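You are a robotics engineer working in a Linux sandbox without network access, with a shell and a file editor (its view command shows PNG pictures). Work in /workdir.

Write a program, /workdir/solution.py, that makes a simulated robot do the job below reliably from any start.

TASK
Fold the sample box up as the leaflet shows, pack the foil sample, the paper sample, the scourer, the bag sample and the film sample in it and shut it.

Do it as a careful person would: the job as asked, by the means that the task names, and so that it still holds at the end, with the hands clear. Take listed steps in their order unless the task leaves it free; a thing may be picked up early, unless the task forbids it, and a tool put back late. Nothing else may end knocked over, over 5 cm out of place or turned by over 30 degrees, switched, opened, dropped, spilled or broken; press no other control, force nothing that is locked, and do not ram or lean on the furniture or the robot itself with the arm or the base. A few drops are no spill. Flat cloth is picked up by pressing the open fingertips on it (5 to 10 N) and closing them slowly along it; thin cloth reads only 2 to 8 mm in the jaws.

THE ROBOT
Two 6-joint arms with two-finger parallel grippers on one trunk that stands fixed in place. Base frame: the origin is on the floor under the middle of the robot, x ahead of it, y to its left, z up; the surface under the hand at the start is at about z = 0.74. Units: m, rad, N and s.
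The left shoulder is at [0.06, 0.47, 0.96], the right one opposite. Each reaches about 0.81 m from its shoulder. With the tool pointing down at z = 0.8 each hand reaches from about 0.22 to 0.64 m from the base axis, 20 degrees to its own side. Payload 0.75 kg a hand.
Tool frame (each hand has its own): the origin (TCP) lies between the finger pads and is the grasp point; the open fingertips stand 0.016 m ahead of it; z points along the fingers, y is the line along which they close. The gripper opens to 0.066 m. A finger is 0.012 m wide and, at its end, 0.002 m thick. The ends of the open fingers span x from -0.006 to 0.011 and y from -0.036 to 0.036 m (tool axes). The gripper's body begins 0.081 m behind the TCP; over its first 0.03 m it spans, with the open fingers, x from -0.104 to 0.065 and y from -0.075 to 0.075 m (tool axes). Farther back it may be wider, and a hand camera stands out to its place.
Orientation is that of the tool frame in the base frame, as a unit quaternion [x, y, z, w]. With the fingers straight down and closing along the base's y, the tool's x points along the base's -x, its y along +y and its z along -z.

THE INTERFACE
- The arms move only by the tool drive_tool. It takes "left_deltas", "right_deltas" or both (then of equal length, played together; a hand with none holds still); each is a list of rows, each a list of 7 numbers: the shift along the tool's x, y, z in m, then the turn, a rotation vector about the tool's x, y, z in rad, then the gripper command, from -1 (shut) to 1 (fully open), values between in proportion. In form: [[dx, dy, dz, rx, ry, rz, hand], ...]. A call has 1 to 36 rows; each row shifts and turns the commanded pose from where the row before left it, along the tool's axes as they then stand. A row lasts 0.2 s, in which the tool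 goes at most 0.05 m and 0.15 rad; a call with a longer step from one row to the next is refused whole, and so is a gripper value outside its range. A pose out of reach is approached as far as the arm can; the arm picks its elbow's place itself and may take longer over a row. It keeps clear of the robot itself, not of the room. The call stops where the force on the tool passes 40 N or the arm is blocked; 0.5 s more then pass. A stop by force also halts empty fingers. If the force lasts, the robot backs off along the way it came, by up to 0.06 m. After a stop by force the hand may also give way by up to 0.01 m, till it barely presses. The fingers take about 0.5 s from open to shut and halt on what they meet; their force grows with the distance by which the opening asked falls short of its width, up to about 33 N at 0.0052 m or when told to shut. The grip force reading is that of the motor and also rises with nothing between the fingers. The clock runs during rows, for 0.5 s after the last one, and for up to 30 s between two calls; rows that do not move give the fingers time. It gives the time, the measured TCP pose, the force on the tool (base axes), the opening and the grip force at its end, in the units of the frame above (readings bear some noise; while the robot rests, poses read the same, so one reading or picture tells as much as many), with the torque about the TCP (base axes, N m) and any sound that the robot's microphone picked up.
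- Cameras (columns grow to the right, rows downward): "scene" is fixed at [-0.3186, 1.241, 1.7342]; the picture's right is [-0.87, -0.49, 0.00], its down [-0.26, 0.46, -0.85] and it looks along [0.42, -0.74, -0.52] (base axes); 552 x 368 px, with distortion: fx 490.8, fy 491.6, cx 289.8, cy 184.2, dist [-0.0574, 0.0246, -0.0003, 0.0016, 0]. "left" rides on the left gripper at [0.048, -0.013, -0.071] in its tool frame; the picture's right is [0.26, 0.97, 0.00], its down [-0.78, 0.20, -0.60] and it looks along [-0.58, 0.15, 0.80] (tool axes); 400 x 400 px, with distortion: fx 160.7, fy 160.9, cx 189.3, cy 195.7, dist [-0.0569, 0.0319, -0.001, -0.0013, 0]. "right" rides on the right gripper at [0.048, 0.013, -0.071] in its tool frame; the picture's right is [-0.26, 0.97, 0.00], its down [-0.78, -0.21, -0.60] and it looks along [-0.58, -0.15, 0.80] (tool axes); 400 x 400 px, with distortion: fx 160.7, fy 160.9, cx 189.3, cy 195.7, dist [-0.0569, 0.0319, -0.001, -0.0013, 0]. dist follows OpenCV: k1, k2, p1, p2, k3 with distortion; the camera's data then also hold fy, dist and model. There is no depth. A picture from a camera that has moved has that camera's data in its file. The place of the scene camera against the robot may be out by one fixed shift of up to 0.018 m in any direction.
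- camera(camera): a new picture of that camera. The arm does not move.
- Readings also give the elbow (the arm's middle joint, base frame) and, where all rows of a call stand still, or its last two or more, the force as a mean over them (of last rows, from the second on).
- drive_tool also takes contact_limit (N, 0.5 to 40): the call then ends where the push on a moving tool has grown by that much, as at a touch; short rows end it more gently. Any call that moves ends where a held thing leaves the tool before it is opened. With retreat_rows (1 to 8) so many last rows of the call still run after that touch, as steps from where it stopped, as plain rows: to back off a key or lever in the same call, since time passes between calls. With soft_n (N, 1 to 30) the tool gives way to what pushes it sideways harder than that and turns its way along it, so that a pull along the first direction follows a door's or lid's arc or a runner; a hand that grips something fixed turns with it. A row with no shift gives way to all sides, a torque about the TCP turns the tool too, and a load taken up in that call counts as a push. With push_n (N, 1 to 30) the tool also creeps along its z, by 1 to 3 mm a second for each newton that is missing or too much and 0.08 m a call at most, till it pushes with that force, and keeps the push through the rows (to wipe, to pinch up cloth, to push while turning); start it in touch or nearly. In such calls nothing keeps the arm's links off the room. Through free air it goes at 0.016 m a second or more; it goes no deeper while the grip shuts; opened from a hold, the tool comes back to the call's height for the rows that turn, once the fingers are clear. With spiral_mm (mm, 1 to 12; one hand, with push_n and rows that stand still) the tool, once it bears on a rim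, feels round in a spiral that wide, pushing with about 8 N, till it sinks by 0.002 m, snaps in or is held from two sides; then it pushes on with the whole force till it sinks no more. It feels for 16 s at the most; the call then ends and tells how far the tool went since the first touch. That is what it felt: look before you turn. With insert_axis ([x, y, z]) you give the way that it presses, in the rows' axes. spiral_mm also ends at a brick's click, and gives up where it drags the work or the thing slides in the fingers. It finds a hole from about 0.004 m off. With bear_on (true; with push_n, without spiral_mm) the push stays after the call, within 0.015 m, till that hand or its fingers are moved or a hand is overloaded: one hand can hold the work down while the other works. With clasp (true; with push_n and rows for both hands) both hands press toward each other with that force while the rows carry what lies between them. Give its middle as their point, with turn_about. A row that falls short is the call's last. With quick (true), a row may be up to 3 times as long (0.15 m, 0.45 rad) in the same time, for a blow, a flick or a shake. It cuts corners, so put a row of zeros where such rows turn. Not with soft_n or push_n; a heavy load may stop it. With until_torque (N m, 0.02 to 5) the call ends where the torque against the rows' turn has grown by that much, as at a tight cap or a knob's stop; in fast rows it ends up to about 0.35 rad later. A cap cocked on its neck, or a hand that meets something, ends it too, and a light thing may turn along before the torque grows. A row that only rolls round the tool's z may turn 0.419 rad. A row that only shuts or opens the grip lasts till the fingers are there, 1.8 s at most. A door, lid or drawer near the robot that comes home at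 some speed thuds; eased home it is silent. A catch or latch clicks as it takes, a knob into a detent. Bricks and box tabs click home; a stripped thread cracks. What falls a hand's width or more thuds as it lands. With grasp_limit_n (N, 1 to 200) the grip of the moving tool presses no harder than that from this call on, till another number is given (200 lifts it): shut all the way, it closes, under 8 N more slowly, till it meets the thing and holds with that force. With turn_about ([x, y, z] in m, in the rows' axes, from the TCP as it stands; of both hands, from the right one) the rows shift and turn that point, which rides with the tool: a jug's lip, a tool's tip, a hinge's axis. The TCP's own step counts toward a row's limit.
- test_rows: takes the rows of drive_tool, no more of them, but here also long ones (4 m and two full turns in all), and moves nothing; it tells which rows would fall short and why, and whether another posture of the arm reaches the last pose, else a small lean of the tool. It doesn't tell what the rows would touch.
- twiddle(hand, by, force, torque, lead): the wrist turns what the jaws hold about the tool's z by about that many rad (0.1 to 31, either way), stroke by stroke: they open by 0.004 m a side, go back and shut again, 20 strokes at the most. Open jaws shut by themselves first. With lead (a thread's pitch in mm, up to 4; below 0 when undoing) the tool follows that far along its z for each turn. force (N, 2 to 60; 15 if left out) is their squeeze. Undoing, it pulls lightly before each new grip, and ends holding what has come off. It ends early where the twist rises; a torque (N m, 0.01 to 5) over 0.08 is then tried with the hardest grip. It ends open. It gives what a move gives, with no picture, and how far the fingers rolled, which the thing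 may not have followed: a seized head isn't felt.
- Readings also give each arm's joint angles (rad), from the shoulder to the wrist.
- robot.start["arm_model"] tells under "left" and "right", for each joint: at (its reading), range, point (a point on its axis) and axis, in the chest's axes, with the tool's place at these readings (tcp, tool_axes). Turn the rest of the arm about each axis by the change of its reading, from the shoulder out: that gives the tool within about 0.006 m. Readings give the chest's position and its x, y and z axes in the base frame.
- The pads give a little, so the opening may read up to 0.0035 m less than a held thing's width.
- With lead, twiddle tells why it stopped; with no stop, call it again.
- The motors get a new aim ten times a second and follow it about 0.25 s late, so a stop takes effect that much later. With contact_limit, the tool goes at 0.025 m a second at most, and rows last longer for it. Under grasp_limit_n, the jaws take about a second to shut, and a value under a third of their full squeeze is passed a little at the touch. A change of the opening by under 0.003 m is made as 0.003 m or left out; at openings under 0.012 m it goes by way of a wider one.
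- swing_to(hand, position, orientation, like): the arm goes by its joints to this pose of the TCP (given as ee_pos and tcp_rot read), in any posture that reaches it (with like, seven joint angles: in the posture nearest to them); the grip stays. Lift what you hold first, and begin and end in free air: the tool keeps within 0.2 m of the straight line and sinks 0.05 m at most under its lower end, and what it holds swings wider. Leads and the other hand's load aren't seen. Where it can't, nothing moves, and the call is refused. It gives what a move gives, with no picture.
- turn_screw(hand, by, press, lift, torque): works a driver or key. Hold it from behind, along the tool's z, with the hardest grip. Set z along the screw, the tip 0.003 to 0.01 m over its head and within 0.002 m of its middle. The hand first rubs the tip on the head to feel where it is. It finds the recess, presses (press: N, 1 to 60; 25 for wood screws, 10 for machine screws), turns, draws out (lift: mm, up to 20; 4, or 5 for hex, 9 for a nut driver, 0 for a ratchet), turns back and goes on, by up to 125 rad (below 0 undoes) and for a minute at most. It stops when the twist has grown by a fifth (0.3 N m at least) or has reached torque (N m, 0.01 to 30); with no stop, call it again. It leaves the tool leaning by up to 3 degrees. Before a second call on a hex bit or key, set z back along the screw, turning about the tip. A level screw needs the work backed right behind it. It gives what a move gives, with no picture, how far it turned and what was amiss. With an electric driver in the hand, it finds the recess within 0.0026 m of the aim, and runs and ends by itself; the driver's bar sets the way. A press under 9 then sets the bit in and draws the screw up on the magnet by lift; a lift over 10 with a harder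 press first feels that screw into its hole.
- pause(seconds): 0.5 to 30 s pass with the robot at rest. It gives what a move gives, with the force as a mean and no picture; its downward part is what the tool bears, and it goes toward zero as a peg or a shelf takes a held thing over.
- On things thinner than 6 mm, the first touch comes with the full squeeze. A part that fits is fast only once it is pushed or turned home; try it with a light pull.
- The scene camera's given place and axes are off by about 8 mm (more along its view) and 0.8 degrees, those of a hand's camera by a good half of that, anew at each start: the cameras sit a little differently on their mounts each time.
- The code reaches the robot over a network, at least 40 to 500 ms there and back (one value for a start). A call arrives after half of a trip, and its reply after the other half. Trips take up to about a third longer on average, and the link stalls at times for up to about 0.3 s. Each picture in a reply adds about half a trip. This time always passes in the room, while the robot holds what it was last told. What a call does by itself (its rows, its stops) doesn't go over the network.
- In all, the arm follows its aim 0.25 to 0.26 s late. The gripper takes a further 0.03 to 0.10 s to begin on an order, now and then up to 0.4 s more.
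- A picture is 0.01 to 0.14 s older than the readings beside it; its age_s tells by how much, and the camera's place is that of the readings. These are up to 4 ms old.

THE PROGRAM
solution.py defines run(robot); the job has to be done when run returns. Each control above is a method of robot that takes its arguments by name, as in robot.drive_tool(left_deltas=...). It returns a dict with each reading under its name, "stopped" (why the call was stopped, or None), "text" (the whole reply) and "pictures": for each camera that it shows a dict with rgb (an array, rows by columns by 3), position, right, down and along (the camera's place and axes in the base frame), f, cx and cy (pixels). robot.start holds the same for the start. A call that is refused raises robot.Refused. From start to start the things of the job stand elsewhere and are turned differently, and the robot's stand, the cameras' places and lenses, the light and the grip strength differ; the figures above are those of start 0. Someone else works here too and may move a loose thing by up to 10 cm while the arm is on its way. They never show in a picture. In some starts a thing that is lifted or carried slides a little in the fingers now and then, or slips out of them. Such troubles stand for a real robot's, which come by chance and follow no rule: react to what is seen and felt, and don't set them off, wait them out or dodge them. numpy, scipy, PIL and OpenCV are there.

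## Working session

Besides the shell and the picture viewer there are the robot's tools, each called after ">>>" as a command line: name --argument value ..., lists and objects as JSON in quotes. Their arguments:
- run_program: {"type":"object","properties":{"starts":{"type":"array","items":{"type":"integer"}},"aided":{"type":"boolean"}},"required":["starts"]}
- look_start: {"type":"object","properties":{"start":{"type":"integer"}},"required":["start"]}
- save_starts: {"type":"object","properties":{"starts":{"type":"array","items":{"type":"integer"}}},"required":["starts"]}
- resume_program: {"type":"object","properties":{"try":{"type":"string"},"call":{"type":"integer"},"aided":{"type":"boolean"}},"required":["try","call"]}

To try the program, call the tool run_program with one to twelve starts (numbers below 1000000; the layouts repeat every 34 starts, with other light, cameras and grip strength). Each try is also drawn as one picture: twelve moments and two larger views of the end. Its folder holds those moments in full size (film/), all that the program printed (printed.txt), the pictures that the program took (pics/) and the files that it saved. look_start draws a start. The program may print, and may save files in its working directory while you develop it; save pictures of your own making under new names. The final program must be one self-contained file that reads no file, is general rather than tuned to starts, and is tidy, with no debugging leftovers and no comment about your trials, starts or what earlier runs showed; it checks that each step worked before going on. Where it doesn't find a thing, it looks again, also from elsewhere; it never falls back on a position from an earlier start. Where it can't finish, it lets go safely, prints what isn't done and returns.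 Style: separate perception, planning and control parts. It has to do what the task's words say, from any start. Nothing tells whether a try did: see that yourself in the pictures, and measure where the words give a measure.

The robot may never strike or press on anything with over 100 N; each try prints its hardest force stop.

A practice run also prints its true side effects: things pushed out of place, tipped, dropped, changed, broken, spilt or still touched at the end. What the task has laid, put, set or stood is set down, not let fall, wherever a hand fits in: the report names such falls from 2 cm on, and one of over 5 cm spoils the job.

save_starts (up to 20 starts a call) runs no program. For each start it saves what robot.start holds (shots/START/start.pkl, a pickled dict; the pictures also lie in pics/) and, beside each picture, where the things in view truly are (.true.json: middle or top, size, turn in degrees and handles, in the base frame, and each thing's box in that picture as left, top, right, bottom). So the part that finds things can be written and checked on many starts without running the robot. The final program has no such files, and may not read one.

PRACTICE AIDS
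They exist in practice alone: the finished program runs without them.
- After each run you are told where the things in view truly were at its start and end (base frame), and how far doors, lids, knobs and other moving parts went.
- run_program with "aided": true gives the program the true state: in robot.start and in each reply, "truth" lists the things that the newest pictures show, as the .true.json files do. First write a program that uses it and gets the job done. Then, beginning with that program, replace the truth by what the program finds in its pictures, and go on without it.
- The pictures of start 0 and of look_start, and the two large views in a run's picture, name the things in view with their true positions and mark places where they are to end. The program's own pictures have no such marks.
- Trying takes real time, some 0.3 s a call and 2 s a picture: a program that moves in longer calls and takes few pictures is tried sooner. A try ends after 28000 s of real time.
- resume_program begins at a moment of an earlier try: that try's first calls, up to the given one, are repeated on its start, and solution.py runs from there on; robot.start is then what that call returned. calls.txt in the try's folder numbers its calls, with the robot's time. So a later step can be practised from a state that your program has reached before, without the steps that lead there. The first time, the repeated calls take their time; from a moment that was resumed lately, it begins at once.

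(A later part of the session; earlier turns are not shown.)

>>> run_program --starts '[49,51,52,53,54,57,58,59,61,63,80,75]' --aided true

```text
start 49: the program ran to its end; ended at 1295 s after 707 calls; force stops 0; side effects: none; picture: runs/096_start49/film.png
truly, at the start (base frame, m): sample box middle [0.39, -0.017, 0.741], turned -172.0 degrees; foil sample middle [0.363, 0.282, 0.751], turned 112.0 degrees; sample box inside top [0.39, -0.018, 0.743], turned -172.0 degrees; paper sample middle [0.535, 0.269, 0.751], turned -98.0 degrees; scourer middle [0.428, -0.535, 0.751], turned -169.0 degrees; bag sample middle [0.275, -0.499, 0.753], turned 28.0 degrees; film sample middle [0.598, -0.445, 0.753], turned 9.0 degrees; sample box lid flap middle [0.439, -0.348, 0.741], turned to 0.0 degrees (shut 90.0, open 0.0); sample box lid middle [0.423, -0.242, 0.741], turned to 0.0 degrees (shut 90.0, open 0.0); sample box left lid wing middle [0.548, -0.227, 0.741], turned to 0.0 degrees (shut 90.0, open 0.0); sample box right lid wing middle [0.299, -0.264, 0.741], turned to 0.0 degrees (shut 90.0, open 0.0); sample box right front ear middle [0.238, 0.077, 0.741], turned to -0.0 degrees (shut 90.0, open 0.0); sample box right side middle [0.254, -0.037, 0.741], turned to 0.0 degrees (shut 90.0, open 0.0); sample box front wall middle [0.372, 0.099, 0.741], turned to -0.0 degrees (shut 90.0, open 0.0); sample box back wall middle [0.407, -0.132, 0.741], turned to -0.0 degrees (shut 90.0, open 0.0); sample box wall top middle [0.368, 0.129, 0.741], turned to -0.0 degrees (shut 90.0, open 0.0)
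truly, at the end (base frame, m): sample box middle [0.39, 0.031, 0.741], turned 180.0 degrees; foil sample middle [0.458, 0.019, 0.754], turned 88.0 degrees; sample box inside top [0.39, 0.029, 0.743], turned 180.0 degrees; paper sample middle [0.409, 0.018, 0.754], turned -90.0 degrees; sample box wall top middle [0.39, 0.117, 0.797], turned to 78.4 degrees (shut 90.0, open 0.0); sample box front wall middle [0.39, 0.12, 0.769], turned to 89.7 degrees (shut 90.0, open 0.0); sample box inner wall middle [0.39, 0.113, 0.771], turned to 101.9 degrees (shut 90.0, open 0.0); sample box back wall middle [0.39, -0.06, 0.769], turned to 87.7 degrees (shut 90.0, open 0.0); sample box right back ear middle [0.31, -0.055, 0.769], turned to 89.6 degrees (shut 90.0, open 0.0); sample box lid middle [0.39, 0.023, 0.796], turned to 92.5 degrees (shut 90.0, open 0.0); sample box left back ear middle [0.47, -0.055, 0.769], turned to 89.7 degrees (shut 90.0, open 0.0); sample box right lid wing middle [0.285, 0.027, 0.775], turned to 88.3 degrees (shut 90.0, open 0.0); sample box right side middle [0.281, 0.031, 0.769], turned to 89.3 degrees (shut 90.0, open 0.0); guide bar middle [0.539, 0.569, 0.751], turned 0.0 degrees; sample box left side middle [0.499, 0.03, 0.769], turned to 89.3 degrees (shut 90.0, open 0.0)
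truly, parts that move: sample box lid flap turns from 90 (shut) to 0 (open) degrees: 0 at the start, 0 to 106.1 on the way, 86.1 at the end; sample box lid turns from 90 (shut) to 0 (open) degrees: 0 at the start, -1.6 to 92.5 on the way, 92.5 at the end; sample box left lid wing turns from 90 (shut) to 0 (open) degrees: 0 at the start, 0 to 172 on the way, 89.1 at the end; sample box right lid wing turns from 90 (shut) to 0 (open) degrees: 0 at the start, 0 to 169.7 on the way, 88.3 at the end; sample box right front ear turns from 90 (shut) to 0 (open) degrees: -0 at the start, -74 to 172 on the way, 89.6 at the end; sample box right side turns from 90 (shut) to 0 (open) degrees: 0 at the start, 0 to 160.4 on the way, 89.3 at the end; sample box front wall turns from 90 (shut) to 0 (open) degrees: -0 at the start, -0.1 to 90.5 on the way, 89.7 at the end; sample box back wall turns from 90 (shut) to 0 (open) degrees: -0 at the start, -0.1 to 90.5 on the way, 87.7 at the end

start 51: the program ran to its end; ended at 1130 s after 740 calls; force stops 1, the hardest at 40 N; side effects: none; picture: runs/096_start51/film.png
truly, at the start (base frame, m): sample box middle [0.409, 0.051, 0.741], turned -177.0 degrees; foil sample middle [0.383, 0.307, 0.751], turned -9.0 degrees; sample box inside top [0.409, 0.049, 0.743], turned -177.0 degrees; paper sample middle [0.472, 0.426, 0.751], turned -175.0 degrees; scourer middle [0.436, -0.513, 0.751], turned -113.0 degrees; bag sample middle [0.315, -0.364, 0.753], turned 2.0 degrees; film sample middle [0.511, -0.367, 0.753], turned 20.0 degrees; sample box lid middle [0.419, -0.177, 0.741], turned to 0.0 degrees (shut 90.0, open 0.0); sample box right lid wing middle [0.294, -0.187, 0.741], turned to 0.0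 degrees (shut 90.0, open 0.0); sample box lid flap middle [0.424, -0.284, 0.741], turned to 0.0 degrees (shut 90.0, open 0.0); sample box right front ear middle [0.267, 0.159, 0.741], turned to -0.0 degrees (shut 90.0, open 0.0); sample box front wall middle [0.403, 0.167, 0.741], turned to -0.0 degrees (shut 90.0, open 0.0); sample box back wall middle [0.414, -0.066, 0.741], turned to -0.0 degrees (shut 90.0, open 0.0); sample box right side middle [0.272, 0.044, 0.741], turned to 0.0 degrees (shut 90.0, open 0.0); sample box right back ear middle [0.278, -0.071, 0.741], turned to 0.0 degrees (shut 90.0, open 0.0); sample box wall top middle [0.402, 0.198, 0.741], turned to -0.0 degrees (shut 90.0, open 0.0)
truly, at the end (base frame, m): sample box middle [0.397, 0.035, 0.741], turned 180.0 degrees; foil sample middle [0.46, 0.023, 0.754], turned 90.0 degrees; sample box inside top [0.397, 0.034, 0.743], turned 180.0 degrees; paper sample middle [0.415, 0.022, 0.754], turned -90.0 degrees; sample box wall top middle [0.397, 0.121, 0.797], turned to 80.0 degrees (shut 90.0, open 0.0); sample box front wall middle [0.397, 0.125, 0.769], turned to 89.6 degrees (shut 90.0, open 0.0); sample box inner wall middle [0.397, 0.118, 0.771], turned to 100.3 degrees (shut 90.0, open 0.0); sample box lid flap middle [0.397, 0.114, 0.774], turned to 86.6 degrees (shut 90.0, open 0.0); sample box back wall middle [0.397, -0.055, 0.769], turned to 87.7 degrees (shut 90.0, open 0.0); sample box right back ear middle [0.317, -0.051, 0.769], turned to 89.4 degrees (shut 90.0, open 0.0); sample box lid middle [0.397, 0.028, 0.797], turned to 92.0 degrees (shut 90.0, open 0.0); sample box left back ear middle [0.477, -0.051, 0.769], turned to 89.4 degrees (shut 90.0, open 0.0); sample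 box right lid wing middle [0.292, 0.032, 0.776], turned to 88.0 degrees (shut 90.0, open 0.0); sample box right side middle [0.288, 0.035, 0.769], turned to 89.2 degrees (shut 90.0, open 0.0); sample box left lid wing middle [0.502, 0.032, 0.776], turned to 88.9 degrees (shut 90.0, open 0.0); sample box left side middle [0.507, 0.035, 0.769], turned to 89.2 degrees (shut 90.0, open 0.0)
truly, parts that move: sample box lid turns from 90 (shut) to 0 (open) degrees: 0 at the start, -1.4 to 92 on the way, 92 at the end; sample box right lid wing turns from 90 (shut) to 0 (open) degrees: 0 at the start, 0 to 169.1 on the way, 88 at the end; sample box lid flap turns from 90 (shut) to 0 (open) degrees: 0 at the start, 0 to 107.1 on the way, 86.6 at the end; sample box right front ear turns from 90 (shut) to 0 (open) degrees: -0 at the start, -76.3 to 172 on the way, 89.6 at the end; sample box front wall turns from 90 (shut) to 0 (open) degrees: -0 at the start, -0.1 to 91.7 on the way, 89.6 at the end; sample box back wall turns from 90 (shut) to 0 (open) degrees: -0 at the start, -0 to 90.5 on the way, 87.7 at the end; sample box right side turns from 90 (shut) to 0 (open) degrees: 0 at the start, 0 to 161 on the way, 89.2 at the end; sample box right back ear turns from 90 (shut) to 0 (open) degrees: 0 at the start, -76.2 to 172 on the way, 89.4 at the end
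Backing off: stopped in row 3 (left hand): the force on the tool passed its limit at 40 N (the readings are from after the stop); the commanded pose is now the measured one

start 52: the program ran to its end; ended at 1333 s after 689 calls; force stops 0; side effects: none; picture: runs/096_start52/film.png
truly, at the start (base frame, m): sample box middle [0.4, 0.028, 0.741], turned -172.0 degrees; foil sample middle [0.333, 0.429, 0.751], turned 132.0 degrees; sample box inside top [0.4, 0.027, 0.743], turned -172.0 degrees; paper sample middle [0.471, 0.324, 0.751], turned 123.0 degrees; scourer middle [0.42, -0.413, 0.751], turned -25.0 degrees; bag sample middle [0.271, -0.337, 0.753], turned 35.0 degrees; film sample middle [0.577, -0.333, 0.753], turned 19.0 degrees; sample box lid middle [0.43, -0.198, 0.741], turned to 0.0 degrees (shut 90.0, open 0.0); sample box right lid wing middle [0.306, -0.218, 0.741], turned to 0.0 degrees (shut 90.0, open 0.0); sample box front wall middle [0.385, 0.144, 0.741], turned to -0.0 degrees (shut 90.0, open 0.0); sample box back wall middle [0.416, -0.087, 0.741], turned to -0.0 degrees (shut 90.0, open 0.0); sample box wall top middle [0.38, 0.175, 0.741], turned to -0.0 degrees (shut 90.0, open 0.0); sample box right back ear middle [0.28, -0.104, 0.741], turned to 0.0 degrees (shut 90.0, open 0.0); sample box right front ear middle [0.25, 0.124, 0.741], turned to -0.0 degrees (shut 90.0, open 0.0); sample box inner wall middle [0.376, 0.205, 0.741], turned to -0.0 degrees (shut 90.0, open 0.0); sample box lid flap middle [0.445, -0.304, 0.741], turned to 0.0 degrees (shut 90.0, open 0.0)
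truly, at the end (base frame, m): sample box middle [0.386, 0.032, 0.741], turned 180.0 degrees; foil sample middle [0.448, 0.022, 0.754], turned -91.0 degrees; sample box inside top [0.386, 0.03, 0.743], turned 180.0 degrees; paper sample middle [0.404, 0.021, 0.754], turned 90.0 degrees; sample box wall top middle [0.386, 0.118, 0.797], turned to 80.4 degrees (shut 90.0, open 0.0); sample box front wall middle [0.386, 0.121, 0.769], turned to 89.6 degrees (shut 90.0, open 0.0); sample box inner wall middle [0.386, 0.115, 0.771], turned to 100.0 degrees (shut 90.0, open 0.0); sample box back wall middle [0.385, -0.058, 0.769], turned to 87.7 degrees (shut 90.0, open 0.0); sample box right back ear middle [0.306, -0.054, 0.769], turned to 89.5 degrees (shut 90.0, open 0.0); sample box lid middle [0.386, 0.025, 0.795], turned to 93.0 degrees (shut 90.0, open 0.0); sample box left back ear middle [0.465, -0.054, 0.769], turned to 89.5 degrees (shut 90.0, open 0.0); sample box right lid wing middle [0.281, 0.028, 0.774], turned to 89.8 degrees (shut 90.0, open 0.0); sample box right side middle [0.277, 0.032, 0.769], turned to 90.0 degrees (shut 90.0, open 0.0); sample box left lid wing middle [0.49, 0.028, 0.774], turned to 89.6 degrees (shut 90.0, open 0.0); sample box left side middle [0.495, 0.032, 0.769], turned to 90.3 degrees (shut 90.0, open 0.0); guide bar middle [0.539, 0.669, 0.751], turned 0.0 degrees
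truly, parts that move: sample box lid turns from 90 (shut) to 0 (open) degrees: 0 at the start, -1.5 to 93 on the way, 93 at the end; sample box right lid wing turns from 90 (shut) to 0 (open) degrees: 0 at the start, 0 to 172 on the way, 89.8 at the end; sample box front wall turns from 90 (shut) to 0 (open) degrees: -0 at the start, -0.1 to 90.6 on the way, 89.6 at the end; sample box back wall turns from 90 (shut) to 0 (open) degrees: -0 at the start, -0.4 to 90.5 on the way, 87.7 at the end; sample box wall top turns from 90 (shut) to 0 (open) degrees: -0 at the start, -0.2 to 81.9 on the way, 80.4 at the end; sample box right back ear turns from 90 (shut) to 0 (open) degrees: 0 at the start, -75 to 172 on the way, 89.5 at the end; sample box right front ear turns from 90 (shut) to 0 (open) degrees: -0 at the start, -75.1 to 172 on the way, 89.6 at the end; sample box inner wall turns from 90 (shut) to 0 (open) degrees: -0 at the start, -0 to 127.4 on the way, 100 at the end

start 53: the program ran to its end; ended at 1006 s after 679 calls; force stops 0; side effects: none; picture: runs/096_start53/film.png
truly, at the start (base frame, m): sample box middle [0.33, 0.053, 0.741], turned 173.0 degrees; foil sample middle [0.294, 0.39, 0.751], turned 173.0 degrees; sample box inside top [0.329, 0.051, 0.743], turned 173.0 degrees; paper sample middle [0.535, 0.342, 0.751], turned -151.0 degrees; scourer middle [0.41, -0.475, 0.751], turned -20.0 degrees; bag sample middle [0.282, -0.367, 0.753], turned 16.0 degrees; film sample middle [0.502, -0.351, 0.753], turned 12.0 degrees; sample box lid middle [0.301, -0.174, 0.741], turned to 0.0 degrees (shut 90.0, open 0.0); sample box right side middle [0.194, 0.07, 0.741], turned to 0.0 degrees (shut 90.0, open 0.0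); sample box back wall middle [0.315, -0.063, 0.741], turned to -0.0 degrees (shut 90.0, open 0.0); sample box front wall middle [0.344, 0.168, 0.741], turned to -0.0 degrees (shut 90.0, open 0.0); sample box left lid wing middle [0.425, -0.193, 0.741], turned to 0.0 degrees (shut 90.0, open 0.0); sample box right front ear middle [0.209, 0.184, 0.741], turned to -0.0 degrees (shut 90.0, open 0.0); sample box lid flap middle [0.287, -0.28, 0.741], turned to 0.0 degrees (shut 90.0, open 0.0); sample box wall top middle [0.348, 0.199, 0.741], turned to -0.0 degrees (shut 90.0, open 0.0); sample box right lid wing middle [0.175, -0.161, 0.741], turned to 0.0 degrees (shut 90.0, open 0.0)
truly, at the end (base frame, m): sample box middle [0.382, 0.032, 0.741], turned 180.0 degrees; foil sample middle [0.443, 0.023, 0.754], turned -91.0 degrees; sample box inside top [0.382, 0.03, 0.743], turned 180.0 degrees; paper sample middle [0.399, 0.022, 0.754], turned -90.0 degrees; sample box wall top middle [0.383, 0.118, 0.797], turned to 79.1 degrees (shut 90.0, open 0.0); sample box front wall middle [0.383, 0.121, 0.769], turned to 89.7 degrees (shut 90.0, open 0.0); sample box inner wall middle [0.383, 0.115, 0.771], turned to 101.2 degrees (shut 90.0, open 0.0); sample box back wall middle [0.382, -0.058, 0.769], turned to 87.7 degrees (shut 90.0, open 0.0); sample box right back ear middle [0.302, -0.053, 0.769], turned to 89.6 degrees (shut 90.0, open 0.0); sample box lid middle [0.382, 0.025, 0.797], turned to 92.2 degrees (shut 90.0, open 0.0); sample box left back ear middle [0.462, -0.054, 0.769], turned to 89.6 degrees (shut 90.0, open 0.0); sample box right lid wing middle [0.277, 0.029, 0.775], turned to 88.0 degrees (shut 90.0, open 0.0); sample box right side middle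 [0.273, 0.033, 0.769], turned to 89.3 degrees (shut 90.0, open 0.0); sample box left side middle [0.491, 0.032, 0.769], turned to 89.3 degrees (shut 90.0, open 0.0); guide bar middle [0.539, 0.669, 0.751], turned 0.0 degrees
truly, parts that move: sample box lid turns from 90 (shut) to 0 (open) degrees: 0 at the start, -1.4 to 92.2 on the way, 92.2 at the end; sample box right side turns from 90 (shut) to 0 (open) degrees: 0 at the start, 0 to 159.8 on the way, 89.3 at the end; sample box back wall turns from 90 (shut) to 0 (open) degrees: -0 at the start, -0 to 90.5 on the way, 87.7 at the end; sample box front wall turns from 90 (shut) to 0 (open) degrees: -0 at the start, -0.1 to 90.5 on the way, 89.7 at the end; sample box left lid wing turns from 90 (shut) to 0 (open) degrees: 0 at the start, 0 to 172 on the way, 89 at the end; sample box right front ear turns from 90 (shut) to 0 (open) degrees: -0 at the start, -73.6 to 172 on the way, 89.6 at the end; sample box lid flap turns from 90 (shut) to 0 (open) degrees: 0 at the start, 0 to 106.4 on the way, 86.3 at the end; sample box wall top turns from 90 (shut) to 0 (open) degrees: -0 at the start, -0.7 to 80.1 on the way, 79.1 at the end

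start 54: the program ran to its end; ended at 1179 s after 687 calls; force stops 0; side effects: none; picture: runs/096_start54/film.png
truly, at the start (base frame, m): sample box middle [0.405, 0.01, 0.741], turned 177.0 degrees; foil sample middle [0.326, 0.369, 0.751], turned -108.0 degrees; sample box inside top [0.405, 0.008, 0.743], turned 177.0 degrees; paper sample middle [0.495, 0.33, 0.751], turned -129.0 degrees; scourer middle [0.661, -0.296, 0.751], turned -147.0 degrees; bag sample middle [0.339, -0.38, 0.753], turned -1.0 degrees; film sample middle [0.503, -0.413, 0.753], turned 35.0 degrees; sample box right front ear middle [0.274, 0.131, 0.741], turned to -0.0 degrees (shut 90.0, open 0.0); sample box front wall middle [0.41, 0.126, 0.741], turned to -0.0 degrees (shut 90.0, open 0.0); sample box wall top middle [0.412, 0.157, 0.741], turned to -0.0 degrees (shut 90.0, open 0.0); sample box inner wall middle [0.413, 0.187, 0.741], turned to -0.0 degrees (shut 90.0, open 0.0); sample box right side middle [0.268, 0.016, 0.741], turned to 0.0 degrees (shut 90.0, open 0.0); sample box lid middle [0.394, -0.218, 0.741], turned to 0.0 degrees (shut 90.0, open 0.0); sample box lid flap middle [0.389, -0.325, 0.741], turned to 0.0 degrees (shut 90.0, open 0.0); sample box left lid wing middle [0.52, -0.228, 0.741], turned to 0.0 degrees (shut 90.0, open 0.0); sample box back wall middle [0.399, -0.107, 0.741], turned to -0.0 degrees (shut 90.0, open 0.0)
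truly, at the end (base frame, m): sample box middle [0.389, 0.03, 0.741], turned 179.0 degrees; foil sample middle [0.454, 0.018, 0.754], turned -91.0 degrees; sample box inside top [0.389, 0.028, 0.743], turned 179.0 degrees; paper sample middle [0.407, 0.018, 0.754], turned -91.0 degrees; sample box wall top middle [0.39, 0.116, 0.797], turned to 81.5 degrees (shut 90.0, open 0.0); sample box inner wall middle [0.39, 0.112, 0.77], turned to 98.8 degrees (shut 90.0, open 0.0); sample box back wall middle [0.388, -0.061, 0.769], turned to 87.7 degrees (shut 90.0, open 0.0); sample box right back ear middle [0.308, -0.055, 0.769], turned to 89.7 degrees (shut 90.0, open 0.0); sample box lid middle [0.389, 0.023, 0.796], turned to 92.6 degrees (shut 90.0, open 0.0); sample box left back ear middle [0.468, -0.057, 0.769], turned to 89.7 degrees (shut 90.0, open 0.0); sample box right lid wing middle [0.285, 0.027, 0.774], turned to 89.8 degrees (shut 90.0, open 0.0); sample box right side middle [0.28, 0.031, 0.769], turned to 89.3 degrees (shut 90.0, open 0.0); sample box left side middle [0.499, 0.028, 0.769], turned to 89.3 degrees (shut 90.0, open 0.0)
truly, parts that move: sample box right front ear turns from 90 (shut) to 0 (open) degrees: -0 at the start, -76.5 to 172 on the way, 89.6 at the end; sample box front wall turns from 90 (shut) to 0 (open) degrees: -0 at the start, -0.1 to 91.1 on the way, 89.6 at the end; sample box wall top turns from 90 (shut) to 0 (open) degrees: -0 at the start, -0.6 to 81.5 on the way, 81.5 at the end; sample box inner wall turns from 90 (shut) to 0 (open) degrees: -0 at the start, -0.1 to 127.8 on the way, 98.8 at the end; sample box right side turns from 90 (shut) to 0 (open) degrees: 0 at the start, 0 to 161 on the way, 89.3 at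 the end; sample box lid turns from 90 (shut) to 0 (open) degrees: 0 at the start, -1.4 to 92.6 on the way, 92.6 at the end; sample box lid flap turns from 90 (shut) to 0 (open) degrees: 0 at the start, 0 to 107.6 on the way, 86 at the end; sample box left lid wing turns from 90 (shut) to 0 (open) degrees: 0 at the start, 0 to 172 on the way, 89.1 at the end

start 57: the program ran to its end; ended at 1279 s after 805 calls; force stops 1, the hardest at 40 N; side effects: none; picture: runs/096_start57/film.png
truly, at the start (base frame, m): sample box middle [0.456, 0.043, 0.741], turned 163.0 degrees; foil sample middle [0.316, 0.35, 0.751], turned 160.0 degrees; sample box inside top [0.456, 0.041, 0.743], turned 163.0 degrees; paper sample middle [0.642, 0.382, 0.751], turned 120.0 degrees; scourer middle [0.439, -0.538, 0.751], turned 138.0 degrees; bag sample middle [0.341, -0.433, 0.753], turned -33.0 degrees; film sample middle [0.501, -0.41, 0.753], turned -4.0 degrees; sample box right front ear middle [0.359, 0.193, 0.741], turned to -0.0 degrees (shut 90.0, open 0.0); sample box right side middle [0.325, 0.082, 0.741], turned to 0.0 degrees (shut 90.0, open 0.0); sample box front wall middle [0.49, 0.155, 0.741], turned to -0.0 degrees (shut 90.0, open 0.0); sample box wall top middle [0.499, 0.184, 0.741], turned to -0.0 degrees (shut 90.0, open 0.0); sample box lid middle [0.39, -0.176, 0.741], turned to 0.0 degrees (shut 90.0, open 0.0); sample box lid flap middle [0.359, -0.278, 0.741], turned to 0.0 degrees (shut 90.0, open 0.0); sample box inner wall middle [0.507, 0.213, 0.741], turned to -0.0 degrees (shut 90.0, open 0.0); sample box left lid wing middle [0.51, -0.215, 0.741], turned to 0.0 degrees (shut 90.0, open 0.0); sample box right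 back ear middle [0.292, -0.028, 0.741], turned to 0.0 degrees (shut 90.0, open 0.0)
truly, at the end (base frame, m): sample box middle [0.414, 0.068, 0.741], turned 178.0 degrees; foil sample middle [0.48, 0.056, 0.754], turned -92.0 degrees; sample box inside top [0.414, 0.066, 0.743], turned 178.0 degrees; paper sample middle [0.432, 0.05, 0.754], turned 88.0 degrees; scourer middle [0.454, 0.044, 0.776], turned 89.0 degrees; bag sample middle [0.392, 0.049, 0.756], turned -92.0 degrees; film sample middle [0.345, 0.059, 0.756], turned 89.0 degrees; sample box lid flap middle [0.406, -0.166, 0.926], turned to 53.9 degrees (shut 90.0, open 0.0); sample box lid middle [0.408, -0.119, 0.838], turned to 16.8 degrees (shut 90.0, open 0.0); sample box right lid wing middle [0.302, -0.101, 0.854], turned to 84.9 degrees (shut 90.0, open 0.0); sample box left lid wing middle [0.513, -0.108, 0.854], turned to 89.1 degrees (shut 90.0, open 0.0); sample box back wall middle [0.41, -0.044, 0.757], turned to 34.2 degrees (shut 90.0, open 0.0); sample box wall top middle [0.417, 0.154, 0.797], turned to 81.3 degrees (shut 90.0, open 0.0); sample box right back ear middle [0.332, -0.015, 0.768], turned to 90.7 degrees (shut 90.0, open 0.0); sample box left back ear middle [0.491, -0.02, 0.77], turned to 91.0 degrees (shut 90.0, open 0.0); sample box front wall middle [0.417, 0.157, 0.769], turned to 89.6 degrees (shut 90.0, open 0.0)
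truly, parts that move: sample box right front ear turns from 90 (shut) to 0 (open) degrees: -0 at the start, -74.9 to 172 on the way, 89.6 at the end; sample box right side turns from 90 (shut) to 0 (open) degrees: 0 at the start, 0 to 160.2 on the way, 91.1 at the end; sample box front wall turns from 90 (shut) to 0 (open) degrees: -0 at the start, -0.1 to 90.6 on the way, 89.6 at the end; sample box wall top turns from 90 (shut) to 0 (open) degrees: -0 at the start, -0 to 84 on the way, 81.3 at the end; sample box lid turns from 90 (shut) to 0 (open) degrees: 0 at the start, -1.4 to 38.9 on the way, 16.8 at the end; sample box lid flap turns from 90 (shut) to 0 (open) degrees: 0 at the start, 0 to 108.1 on the way, 53.9 at the end; sample box inner wall turns from 90 (shut) to 0 (open) degrees: -0 at the start, -0.1 to 127 on the way, 97.9 at the end; sample box left lid wing turns from 90 (shut) to 0 (open) degrees: 0 at the start, 0 to 172 on the way, 89.1 at the end
Backing off: the foil sample has slipped out
Backing off: the box does not look as it should
Backing off: the box does not look as it should
Backing off: stopped in row 4 (right hand): the force on the tool passed its limit at 40 N (the readings are from after the stop); the commanded pose is now the measured one
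Backing off: the box does not look as it should

start 58: the program ran to its end; ended at 1229 s after 747 calls; force stops 0; side effects: none; picture: runs/096_start58/film.png
truly, at the start (base frame, m): sample box middle [0.418, 0.033, 0.741], turned 146.0 degrees; foil sample middle [0.338, 0.438, 0.751], turned 160.0 degrees; sample box inside top [0.417, 0.031, 0.743], turned 146.0 degrees; paper sample middle [0.514, 0.288, 0.751], turned 160.0 degrees; scourer middle [0.59, -0.385, 0.751], turned -1.0 degrees; bag sample middle [0.386, -0.378, 0.753], turned -21.0 degrees; film sample middle [0.542, -0.295, 0.753], turned -4.0 degrees; sample box right front ear middle [0.37, 0.205, 0.741], turned to -0.0 degrees (shut 90.0, open 0.0); sample box right side middle [0.305, 0.11, 0.741], turned to 0.0 degrees (shut 90.0, open 0.0); sample box front wall middle [0.483, 0.129, 0.741], turned to -0.0 degrees (shut 90.0, open 0.0); sample box wall top middle [0.501, 0.155, 0.741], turned to -0.0 degrees (shut 90.0, open 0.0); sample box inner wall middle [0.518, 0.18, 0.741], turned to -0.0 degrees (shut 90.0, open 0.0); sample box left lid wing middle [0.391, -0.23, 0.741], turned to 0.0 degrees (shut 90.0, open 0.0); sample box lid middle [0.289, -0.156, 0.741], turned to -0.0 degrees (shut 90.0, open 0.0); sample box left back ear middle [0.465, -0.139, 0.741], turned to 0.0 degrees (shut 90.0, open 0.0); sample box back wall middle [0.352, -0.064, 0.741], turned to -0.0 degrees (shut 90.0, open 0.0)
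truly, at the end (base frame, m): sample box middle [0.388, 0.032, 0.741], turned -180.0 degrees; foil sample middle [0.452, 0.023, 0.754], turned -90.0 degrees; sample box inside top [0.388, 0.03, 0.743], turned -180.0 degrees; paper sample middle [0.407, 0.018, 0.754], turned 91.0 degrees; scourer middle [0.425, 0.008, 0.776], turned 90.0 degrees; bag sample middle [0.366, 0.017, 0.756], turned -91.0 degrees; sample box wall top middle [0.387, 0.118, 0.797], turned to 78.1 degrees (shut 90.0, open 0.0); sample box front wall middle [0.387, 0.121, 0.769], turned to 89.7 degrees (shut 90.0, open 0.0); sample box inner wall middle [0.387, 0.115, 0.771], turned to 102.2 degrees (shut 90.0, open 0.0); sample box lid flap middle [0.387, 0.11, 0.773], turned to 86.5 degrees (shut 90.0, open 0.0); sample box back wall middle [0.388, -0.058, 0.769], turned to 87.9 degrees (shut 90.0, open 0.0); sample box right back ear middle [0.308, -0.054, 0.769], turned to 89.5 degrees (shut 90.0, open 0.0); sample box lid middle [0.388, 0.025, 0.796], turned to 92.1 degrees (shut 90.0, open 0.0); sample box left back ear middle [0.468, -0.053, 0.769], turned to 89.5 degrees (shut 90.0, open 0.0); sample box right lid wing middle [0.283, 0.028, 0.775], turned to 89.7 degrees (shut 90.0, open 0.0); sample box right side middle [0.278, 0.031, 0.769], turned to 89.3 degrees (shut 90.0, open 0.0)
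truly, parts that move: sample box right front ear turns from 90 (shut) to 0 (open) degrees: -0 at the start, -74.8 to 172 on the way, 89.6 at the end; sample box right side turns from 90 (shut) to 0 (open) degrees: 0 at the start, 0 to 160.6 on the way, 89.3 at the end; sample box front wall turns from 90 (shut) to 0 (open) degrees: -0 at the start, -0.1 to 90.5 on the way, 89.7 at the end; sample box wall top turns from 90 (shut) to 0 (open) degrees: -0 at the start, -0.3 to 81.3 on the way, 78.1 at the end; sample box inner wall turns from 90 (shut) to 0 (open) degrees: -0 at the start, -0.1 to 126.8 on the way, 102.2 at the end; sample box left lid wing turns from 90 (shut) to 0 (open) degrees: 0 at the start, 0 to 172 on the way, 89.2 at the end; sample box lid turns from 90 (shut) to 0 (open) degrees: -0 at the start, -1.3 to 92.1 on the way, 92.1 at the end; sample box left back ear turns from 90 (shut) to 0 (open) degrees: 0 at the start, -36.8 to 172 on the way, 89.5 at the end
Backing off: the film sample has slipped out
Backing off: the film sample has slipped out

start 59: the program ran to its end; ended at 1010 s after 670 calls; force stops 0; side effects: none; picture: runs/096_start59/film.png
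truly, at the start (base frame, m): sample box middle [0.354, -0.045, 0.741], turned -176.0 degrees; foil sample middle [0.313, 0.244, 0.751], turned -39.0 degrees; sample box inside top [0.354, -0.047, 0.743], turned -176.0 degrees; paper sample middle [0.626, 0.21, 0.751], turned 166.0 degrees; scourer middle [0.403, -0.563, 0.751], turned -173.0 degrees; bag sample middle [0.319, -0.44, 0.753], turned 1.0 degrees; film sample middle [0.515, -0.451, 0.753], turned 7.0 degrees; sample box front wall middle [0.347, 0.071, 0.741], turned to -0.0 degrees (shut 90.0, open 0.0); sample box wall top middle [0.345, 0.102, 0.741], turned to -0.0 degrees (shut 90.0, open 0.0); sample box lid middle [0.368, -0.273, 0.741], turned to 0.0 degrees (shut 90.0, open 0.0); sample box inner wall middle [0.343, 0.132, 0.741], turned to -0.0 degrees (shut 90.0, open 0.0); sample box lid flap middle [0.374, -0.38, 0.741], turned to 0.0 degrees (shut 90.0, open 0.0); sample box left side middle [0.49, -0.037, 0.741], turned to 0.0 degrees (shut 90.0, open 0.0); sample box left front ear middle [0.483, 0.078, 0.741], turned to -0.0 degrees (shut 90.0, open 0.0); sample box right side middle [0.217, -0.054, 0.741], turned to 0.0 degrees (shut 90.0, open 0.0); sample box right front ear middle [0.21, 0.061, 0.741], turned to -0.0 degrees (shut 90.0, open 0.0)
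truly, at the end (base frame, m): sample box middle [0.388, 0.022, 0.741], turned 179.0 degrees; foil sample middle [0.453, 0.011, 0.754], turned 90.0 degrees; sample box inside top [0.388, 0.021, 0.743], turned 179.0 degrees; paper sample middle [0.408, 0.008, 0.754], turned 89.0 degrees; sample box wall top middle [0.389, 0.108, 0.797], turned to 79.8 degrees (shut 90.0, open 0.0); sample box front wall middle [0.389, 0.112, 0.769], turned to 89.6 degrees (shut 90.0, open 0.0); sample box lid flap middle [0.389, 0.1, 0.782], turned to 88.9 degrees (shut 90.0, open 0.0); sample box inner wall middle [0.389, 0.105, 0.771], turned to 100.2 degrees (shut 90.0, open 0.0); sample box back wall middle [0.387, -0.068, 0.769], turned to 87.5 degrees (shut 90.0, open 0.0); sample box right back ear middle [0.307, -0.063, 0.77], turned to 89.4 degrees (shut 90.0, open 0.0); sample box left back ear middle [0.467, -0.064, 0.77], turned to 89.5 degrees (shut 90.0, open 0.0); sample box lid middle [0.388, 0.015, 0.801], turned to 89.5 degrees (shut 90.0, open 0.0); sample box right lid wing middle [0.283, 0.021, 0.779], turned to 87.9 degrees (shut 90.0, open 0.0); sample box right side middle [0.279, 0.024, 0.769], turned to 89.0 degrees (shut 90.0, open 0.0); sample box left lid wing middle [0.493, 0.018, 0.779], turned to 88.5 degrees (shut 90.0, open 0.0); sample box left side middle [0.498, 0.021, 0.769], turned to 89.0 degrees (shut 90.0, open 0.0)
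truly, parts that move: sample box front wall turns from 90 (shut) to 0 (open) degrees: -0 at the start, -0.1 to 90.6 on the way, 89.6 at the end; sample box wall top turns from 90 (shut) to 0 (open) degrees: -0 at the start, -0 to 81.7 on the way, 79.8 at the end; sample box lid turns from 90 (shut) to 0 (open) degrees: 0 at the start, -1.5 to 89.6 on the way, 89.5 at the end; sample box inner wall turns from 90 (shut) to 0 (open) degrees: -0 at the start, -0 to 123.6 on the way, 100.2 at the end; sample box lid flap turns from 90 (shut) to 0 (open) degrees: 0 at the start, 0 to 108 on the way, 88.9 at the end; sample box left side turns from 90 (shut) to 0 (open) degrees: 0 at the start, 0 to 149.9 on the way, 89 at the end; sample box left front ear turns from 90 (shut) to 0 (open) degrees: -0 at the start, -37.3 to 172 on the way, 89.6 at the end; sample box right side turns from 90 (shut) to 0 (open) degrees: 0 at the start, 0 to 160.3 on the way, 89 at the end

start 61: the program ran to its end; ended at 1326 s after 793 calls; force stops 2, the hardest at 40 N; side effects: none; picture: runs/096_start61/film.png
truly, at the start (base frame, m): sample box middle [0.424, -0.045, 0.741], turned 175.0 degrees; foil sample middle [0.339, 0.287, 0.751], turned -5.0 degrees; sample box inside top [0.424, -0.047, 0.743], turned 175.0 degrees; paper sample middle [0.666, 0.237, 0.751], turned 141.0 degrees; scourer middle [0.398, -0.56, 0.751], turned -153.0 degrees; bag sample middle [0.343, -0.48, 0.753], turned -3.0 degrees; film sample middle [0.508, -0.463, 0.753], turned -21.0 degrees; sample box right front ear middle [0.298, 0.082, 0.741], turned to -0.0 degrees (shut 90.0, open 0.0); sample box front wall middle [0.435, 0.071, 0.741], turned to -0.0 degrees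 (shut 90.0, open 0.0); sample box right side middle [0.288, -0.033, 0.741], turned to 0.0 degrees (shut 90.0, open 0.0); sample box wall top middle [0.437, 0.102, 0.741], turned to -0.0 degrees (shut 90.0, open 0.0); sample box inner wall middle [0.44, 0.132, 0.741], turned to -0.0 degrees (shut 90.0, open 0.0); sample box right lid wing middle [0.278, -0.265, 0.741], turned to 0.0 degrees (shut 90.0, open 0.0); sample box lid middle [0.404, -0.272, 0.741], turned to 0.0 degrees (shut 90.0, open 0.0); sample box lid flap middle [0.395, -0.379, 0.741], turned to 0.0 degrees (shut 90.0, open 0.0); sample box right back ear middle [0.278, -0.148, 0.741], turned to 0.0 degrees (shut 90.0, open 0.0)
truly, at the end (base frame, m): sample box middle [0.399, 0.029, 0.741], turned -179.0 degrees; foil sample middle [0.463, 0.02, 0.754], turned 91.0 degrees; sample box inside top [0.399, 0.027, 0.743], turned -179.0 degrees; paper sample middle [0.418, 0.016, 0.754], turned 91.0 degrees; scourer middle [0.436, 0.009, 0.776], turned 90.0 degrees; bag sample middle [0.372, 0.021, 0.756], turned -90.0 degrees; film sample middle [0.331, 0.013, 0.756], turned -90.0 degrees; sample box lid flap middle [0.4, -0.076, 0.963], turned to 54.9 degrees (shut 90.0, open 0.0); sample box lid middle [0.401, -0.097, 0.866], turned to 43.9 degrees (shut 90.0, open 0.0); sample box right lid wing middle [0.296, -0.076, 0.869], turned to 89.6 degrees (shut 90.0, open 0.0); sample box left lid wing middle [0.505, -0.074, 0.869], turned to 88.6 degrees (shut 90.0, open 0.0); sample box back wall middle [0.4, -0.079, 0.762], turned to 46.8 degrees (shut 90.0, open 0.0); sample box right back ear middle [0.32, -0.058, 0.77], turned to 89.3 degrees (shut 90.0, open 0.0); sample box left back ear middle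 [0.48, -0.056, 0.77], turned to 88.7 degrees (shut 90.0, open 0.0); sample box wall top middle [0.398, 0.115, 0.797], turned to 77.6 degrees (shut 90.0, open 0.0); sample box front wall middle [0.398, 0.118, 0.769], turned to 89.6 degrees (shut 90.0, open 0.0)
truly, parts that move: sample box right front ear turns from 90 (shut) to 0 (open) degrees: -0 at the start, -72 to 172 on the way, 89.6 at the end; sample box front wall turns from 90 (shut) to 0 (open) degrees: -0 at the start, -0.1 to 91.3 on the way, 89.6 at the end; sample box right side turns from 90 (shut) to 0 (open) degrees: 0 at the start, 0 to 159.9 on the way, 88.9 at the end; sample box wall top turns from 90 (shut) to 0 (open) degrees: -0 at the start, -0.5 to 82.6 on the way, 77.6 at the end; sample box inner wall turns from 90 (shut) to 0 (open) degrees: -0 at the start, -0.1 to 125.6 on the way, 101.5 at the end; sample box right lid wing turns from 90 (shut) to 0 (open) degrees: 0 at the start, 0 to 168.8 on the way, 89.6 at the end; sample box lid turns from 90 (shut) to 0 (open) degrees: 0 at the start, -1.4 to 78.9 on the way, 43.9 at the end; sample box lid flap turns from 90 (shut) to 0 (open) degrees: 0 at the start, 0 to 109.2 on the way, 54.9 at the end
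Backing off: stopped in row 3 (left hand): the force on the tool passed its limit at 40 N (the readings are from after the stop); the commanded pose is now the measured one
Backing off: the box does not look as it should
Backing off: the box does not look as it should
Backing off: stopped in row 7 (right hand): the force on the tool passed its limit at 40 N (the readings are from after the stop); the commanded pose is now the measured one
Backing off: the box does not look as it should

start 63: the program ran to its end; ended at 1041 s after 648 calls; force stops 0; side effects: none; picture: runs/096_start63/film.png
truly, at the start (base frame, m): sample box middle [0.396, 0.052, 0.741], turned 161.0 degrees; foil sample middle [0.366, 0.41, 0.751], turned -17.0 degrees; sample box inside top [0.395, 0.05, 0.743], turned 161.0 degrees; paper sample middle [0.536, 0.333, 0.751], turned 127.0 degrees; scourer middle [0.29, -0.49, 0.751], turned 73.0 degrees; bag sample middle [0.381, -0.363, 0.753], turned -9.0 degrees; film sample middle [0.556, -0.385, 0.753], turned 18.0 degrees; sample box lid middle [0.321, -0.164, 0.741], turned to 0.0 degrees (shut 90.0, open 0.0); sample box right side middle [0.267, 0.097, 0.741], turned to 0.0 degrees (shut 90.0, open 0.0); sample box left lid wing middle [0.439, -0.208, 0.741], turned to 0.0 degrees (shut 90.0, open 0.0); sample box front wall middle [0.434, 0.162, 0.741], turned to -0.0 degrees (shut 90.0, open 0.0); sample box lid flap middle [0.286, -0.265, 0.741], turned to 0.0 degrees (shut 90.0, open 0.0); sample box right front ear middle [0.305, 0.205, 0.741], turned to -0.0 degrees (shut 90.0, open 0.0); sample box back wall middle [0.358, -0.058, 0.741], turned to -0.0 degrees (shut 90.0, open 0.0); sample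 box right back ear middle [0.229, -0.012, 0.741], turned to 0.0 degrees (shut 90.0, open 0.0); sample box wall top middle [0.444, 0.191, 0.741], turned to -0.0 degrees (shut 90.0, open 0.0)
truly, at the end (base frame, m): sample box middle [0.391, 0.031, 0.741], turned 180.0 degrees; foil sample middle [0.455, 0.021, 0.754], turned 90.0 degrees; sample box inside top [0.391, 0.03, 0.743], turned 180.0 degrees; paper sample middle [0.411, 0.014, 0.754], turned 90.0 degrees; sample box wall top middle [0.392, 0.117, 0.797], turned to 85.0 degrees (shut 90.0, open 0.0); sample box front wall middle [0.392, 0.121, 0.769], turned to 89.6 degrees (shut 90.0, open 0.0); sample box inner wall middle [0.392, 0.114, 0.77], turned to 95.5 degrees (shut 90.0, open 0.0); sample box lid flap middle [0.392, 0.11, 0.772], turned to 85.9 degrees (shut 90.0, open 0.0); sample box back wall middle [0.391, -0.059, 0.769], turned to 87.7 degrees (shut 90.0, open 0.0); sample box right back ear middle [0.311, -0.054, 0.769], turned to 89.6 degrees (shut 90.0, open 0.0); sample box lid middle [0.391, 0.024, 0.796], turned to 92.7 degrees (shut 90.0, open 0.0); sample box left back ear middle [0.471, -0.055, 0.769], turned to 89.7 degrees (shut 90.0, open 0.0); sample box right lid wing middle [0.287, 0.028, 0.774], turned to 89.8 degrees (shut 90.0, open 0.0); sample box right side middle [0.282, 0.032, 0.769], turned to 89.4 degrees (shut 90.0, open 0.0); sample box left lid wing middle [0.496, 0.027, 0.774], turned to 89.2 degrees (shut 90.0, open 0.0); sample box left side middle [0.501, 0.031, 0.769], turned to 89.4 degrees (shut 90.0, open 0.0)
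truly, parts that move: sample box lid turns from 90 (shut) to 0 (open) degrees: 0 at the start, -1.4 to 92.7 on the way, 92.7 at the end; sample box right side turns from 90 (shut) to 0 (open) degrees: 0 at the start, 0 to 160.5 on the way, 89.4 at the end; sample box left lid wing turns from 90 (shut) to 0 (open) degrees: 0 at the start, 0 to 172 on the way, 89.2 at the end; sample box front wall turns from 90 (shut) to 0 (open) degrees: -0 at the start, -0.1 to 90.5 on the way, 89.6 at the end; sample box lid flap turns from 90 (shut) to 0 (open) degrees: 0 at the start, 0 to 110.8 on the way, 85.9 at the end; sample box right front ear turns from 90 (shut) to 0 (open) degrees: -0 at the start, -75.8 to 172 on the way, 89.6 at the end; sample box back wall turns from 90 (shut) to 0 (open) degrees: -0 at the start, -0.3 to 90.5 on the way, 87.7 at the end; sample box right back ear turns from 90 (shut) to 0 (open) degrees: 0 at the start, -75.8 to 172 on the way, 89.6 at the end

start 80: the program ran to its end; ended at 716 s after 508 calls; force stops 3, the hardest at 40 N; side effects: none; picture: runs/096_start80/film.png
truly, at the start (base frame, m): sample box middle [0.381, 0.021, 0.741], turned 178.0 degrees; foil sample middle [0.408, 0.361, 0.751], turned -145.0 degrees; sample box inside top [0.381, 0.02, 0.743], turned 178.0 degrees; paper sample middle [0.596, 0.328, 0.751], turned -147.0 degrees; scourer middle [0.441, -0.547, 0.751], turned -35.0 degrees; bag sample middle [0.327, -0.404, 0.753], turned -16.0 degrees; film sample middle [0.508, -0.361, 0.753], turned 31.0 degrees; sample box lid flap middle [0.372, -0.314, 0.741], turned to 0.0 degrees (shut 90.0, open 0.0); sample box left lid wing middle [0.501, -0.213, 0.741], turned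 to 0.0 degrees (shut 90.0, open 0.0); sample box lid middle [0.375, -0.207, 0.741], turned to 0.0 degrees (shut 90.0, open 0.0); sample box front wall middle [0.384, 0.138, 0.741], turned to -0.0 degrees (shut 90.0, open 0.0); sample box wall top middle [0.385, 0.169, 0.741], turned to -0.0 degrees (shut 90.0, open 0.0); sample box right front ear middle [0.248, 0.14, 0.741], turned to -0.0 degrees (shut 90.0, open 0.0); sample box inner wall middle [0.386, 0.199, 0.741], turned to -0.0 degrees (shut 90.0, open 0.0); sample box left back ear middle [0.515, -0.097, 0.741], turned to 0.0 degrees (shut 90.0, open 0.0); sample box back wall middle [0.378, -0.095, 0.741], turned to -0.0 degrees (shut 90.0, open 0.0)
truly, at the end (base frame, m): sample box middle [0.384, -0.021, 0.742], turned 161.0 degrees; foil sample middle [0.408, 0.361, 0.751], turned -145.0 degrees; sample box inside top [0.383, -0.022, 0.743], turned 161.0 degrees; paper sample middle [0.596, 0.328, 0.751], turned -147.0 degrees; scourer middle [0.441, -0.547, 0.751], turned -35.0 degrees; bag sample middle [0.327, -0.404, 0.753], turned -16.0 degrees; film sample middle [0.489, -0.426, 0.753], turned 29.0 degrees; sample box inner wall middle [0.422, 0.089, 0.812], turned to 68.0 degrees (shut 90.0, open 0.0); sample box right back ear middle [0.281, -0.076, 0.768], turned to 90.3 degrees (shut 90.0, open 0.0); sample box left back ear middle [0.433, -0.129, 0.772], turned to 90.2 degrees (shut 90.0, open 0.0); sample box right side middle [0.281, 0.015, 0.769], turned to 91.3 degrees (shut 90.0, open 0.0); sample box left side middle [0.489, -0.057, 0.769], turned to 84.0 degrees (shut 90.0, open 0.0); sample box wall top middle [0.425, 0.099, 0.786], turned to 0.3 degrees (shut 90.0, open 0.0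); sample box left front ear middle [0.489, 0.032, 0.772], turned to 92.4 degrees (shut 90.0, open 0.0); sample box right front ear middle [0.337, 0.086, 0.768], turned to 90.6 degrees (shut 90.0, open 0.0); sample box front wall middle [0.419, 0.08, 0.763], turned to 49.5 degrees (shut 90.0, open 0.0)
truly, parts that move: sample box lid flap turns from 90 (shut) to 0 (open) degrees: 0 at the start, 0 to 0.1 on the way, 0.1 at the end; sample box left lid wing turns from 90 (shut) to 0 (open) degrees: 0 at the start, 0 to 0.1 on the way, 0.1 at the end; sample box lid turns from 90 (shut) to 0 (open) degrees: 0 at the start, -0.1 to 0 on the way, 0 at the end; sample box front wall turns from 90 (shut) to 0 (open) degrees: -0 at the start, -0.1 to 91.1 on the way, 49.5 at the end; sample box wall top turns from 90 (shut) to 0 (open) degrees: -0 at the start, -3.5 to 12.1 on the way, 0.3 at the end; sample box right front ear turns from 90 (shut) to 0 (open) degrees: -0 at the start, -72.5 to 172 on the way, 90.6 at the end; sample box inner wall turns from 90 (shut) to 0 (open) degrees: -0 at the start, -0.1 to 123.3 on the way, 68 at the end; sample box left back ear turns from 90 (shut) to 0 (open) degrees: 0 at the start, -37.7 to 172 on the way, 90.2 at the end
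Backing off: stopped in row 3 (left hand): the force on the tool passed its limit at 40 N (the readings are from after the stop); the commanded pose is now the measured one
Backing off: stopped in row 5 (left hand): the force on the tool passed its limit at 40 N (the readings are from after the stop); the commanded pose is now the measured one
Backing off: stopped in row 3 (left hand): the force on the tool passed its limit at 40 N (the readings are from after the stop); the commanded pose is now the measured one

start 75: the program ran to its end; ended at 1267 s after 726 calls; force stops 0; side effects: none; picture: runs/096_start75/film.png
truly, at the start (base frame, m): sample box middle [0.383, 0.061, 0.741], turned 167.0 degrees; foil sample middle [0.421, 0.372, 0.751], turned -85.0 degrees; sample box inside top [0.382, 0.06, 0.743], turned 167.0 degrees; paper sample middle [0.558, 0.312, 0.751], turned 82.0 degrees; scourer middle [0.537, -0.557, 0.751], turned -163.0 degrees; bag sample middle [0.354, -0.336, 0.753], turned 14.0 degrees; film sample middle [0.502, -0.405, 0.753], turned 7.0 degrees; sample box left lid wing middle [0.454, -0.193, 0.741], turned to 0.0 degrees (shut 90.0, open 0.0); sample box lid flap middle [0.307, -0.265, 0.741], turned to 0.0 degrees (shut 90.0, open 0.0); sample box lid middle [0.331, -0.161, 0.741], turned to 0.0 degrees (shut 90.0, open 0.0); sample box right side middle [0.249, 0.092, 0.741], turned to 0.0 degrees (shut 90.0, open 0.0); sample box left back ear middle [0.49, -0.081, 0.741], turned to 0.0 degrees (shut 90.0, open 0.0); sample box back wall middle [0.356, -0.053, 0.741], turned to -0.0 degrees (shut 90.0, open 0.0); sample box right back ear middle [0.224, -0.02, 0.741], turned to 0.0 degrees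 (shut 90.0, open 0.0); sample box right front ear middle [0.275, 0.204, 0.741], turned to -0.0 degrees (shut 90.0, open 0.0); sample box right lid wing middle [0.208, -0.136, 0.741], turned to 0.0 degrees (shut 90.0, open 0.0)
truly, at the end (base frame, m): sample box middle [0.399, 0.03, 0.741], turned -180.0 degrees; foil sample middle [0.462, 0.022, 0.754], turned -90.0 degrees; sample box inside top [0.399, 0.028, 0.743], turned -180.0 degrees; paper sample middle [0.415, 0.021, 0.754], turned 90.0 degrees; sample box wall top middle [0.398, 0.116, 0.797], turned to 80.6 degrees (shut 90.0, open 0.0); sample box front wall middle [0.398, 0.119, 0.769], turned to 89.6 degrees (shut 90.0, open 0.0); sample box inner wall middle [0.398, 0.112, 0.771], turned to 99.8 degrees (shut 90.0, open 0.0); sample box lid flap middle [0.398, 0.108, 0.771], turned to 85.4 degrees (shut 90.0, open 0.0); sample box back wall middle [0.399, -0.061, 0.769], turned to 87.7 degrees (shut 90.0, open 0.0); sample box right back ear middle [0.319, -0.057, 0.769], turned to 89.5 degrees (shut 90.0, open 0.0); sample box lid middle [0.399, 0.023, 0.795], turned to 93.1 degrees (shut 90.0, open 0.0); sample box left back ear middle [0.479, -0.056, 0.769], turned to 89.5 degrees (shut 90.0, open 0.0); sample box right side middle [0.29, 0.029, 0.769], turned to 89.9 degrees (shut 90.0, open 0.0); sample box right lid wing middle [0.293, 0.025, 0.774], turned to 88.2 degrees (shut 90.0, open 0.0); sample box left side middle [0.508, 0.03, 0.769], turned to 90.0 degrees (shut 90.0, open 0.0)
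truly, parts that move: sample box left lid wing turns from 90 (shut) to 0 (open) degrees: 0 at the start, 0 to 171.5 on the way, 88.3 at the end; sample box lid flap turns from 90 (shut) to 0 (open) degrees: 0 at the start, 0 to 111 on the way, 85.4 at the end; sample box lid turns from 90 (shut) to 0 (open) degrees: 0 at the start, -1.6 to 93.1 on the way, 93.1 at the end; sample box right side turns from 90 (shut) to 0 (open) degrees: 0 at the start, 0 to 159.4 on the way, 89.9 at the end; sample box left back ear turns from 90 (shut) to 0 (open) degrees: 0 at the start, -33.6 to 172 on the way, 89.5 at the end; sample box back wall turns from 90 (shut) to 0 (open) degrees: -0 at the start, -0.1 to 90.5 on the way, 87.7 at the end; sample box right back ear turns from 90 (shut) to 0 (open) degrees: 0 at the start, -70.3 to 172 on the way, 89.5 at the end; sample box right front ear turns from 90 (shut) to 0 (open) degrees: -0 at the start, -70.3 to 172 on the way, 89.6 at the end
```

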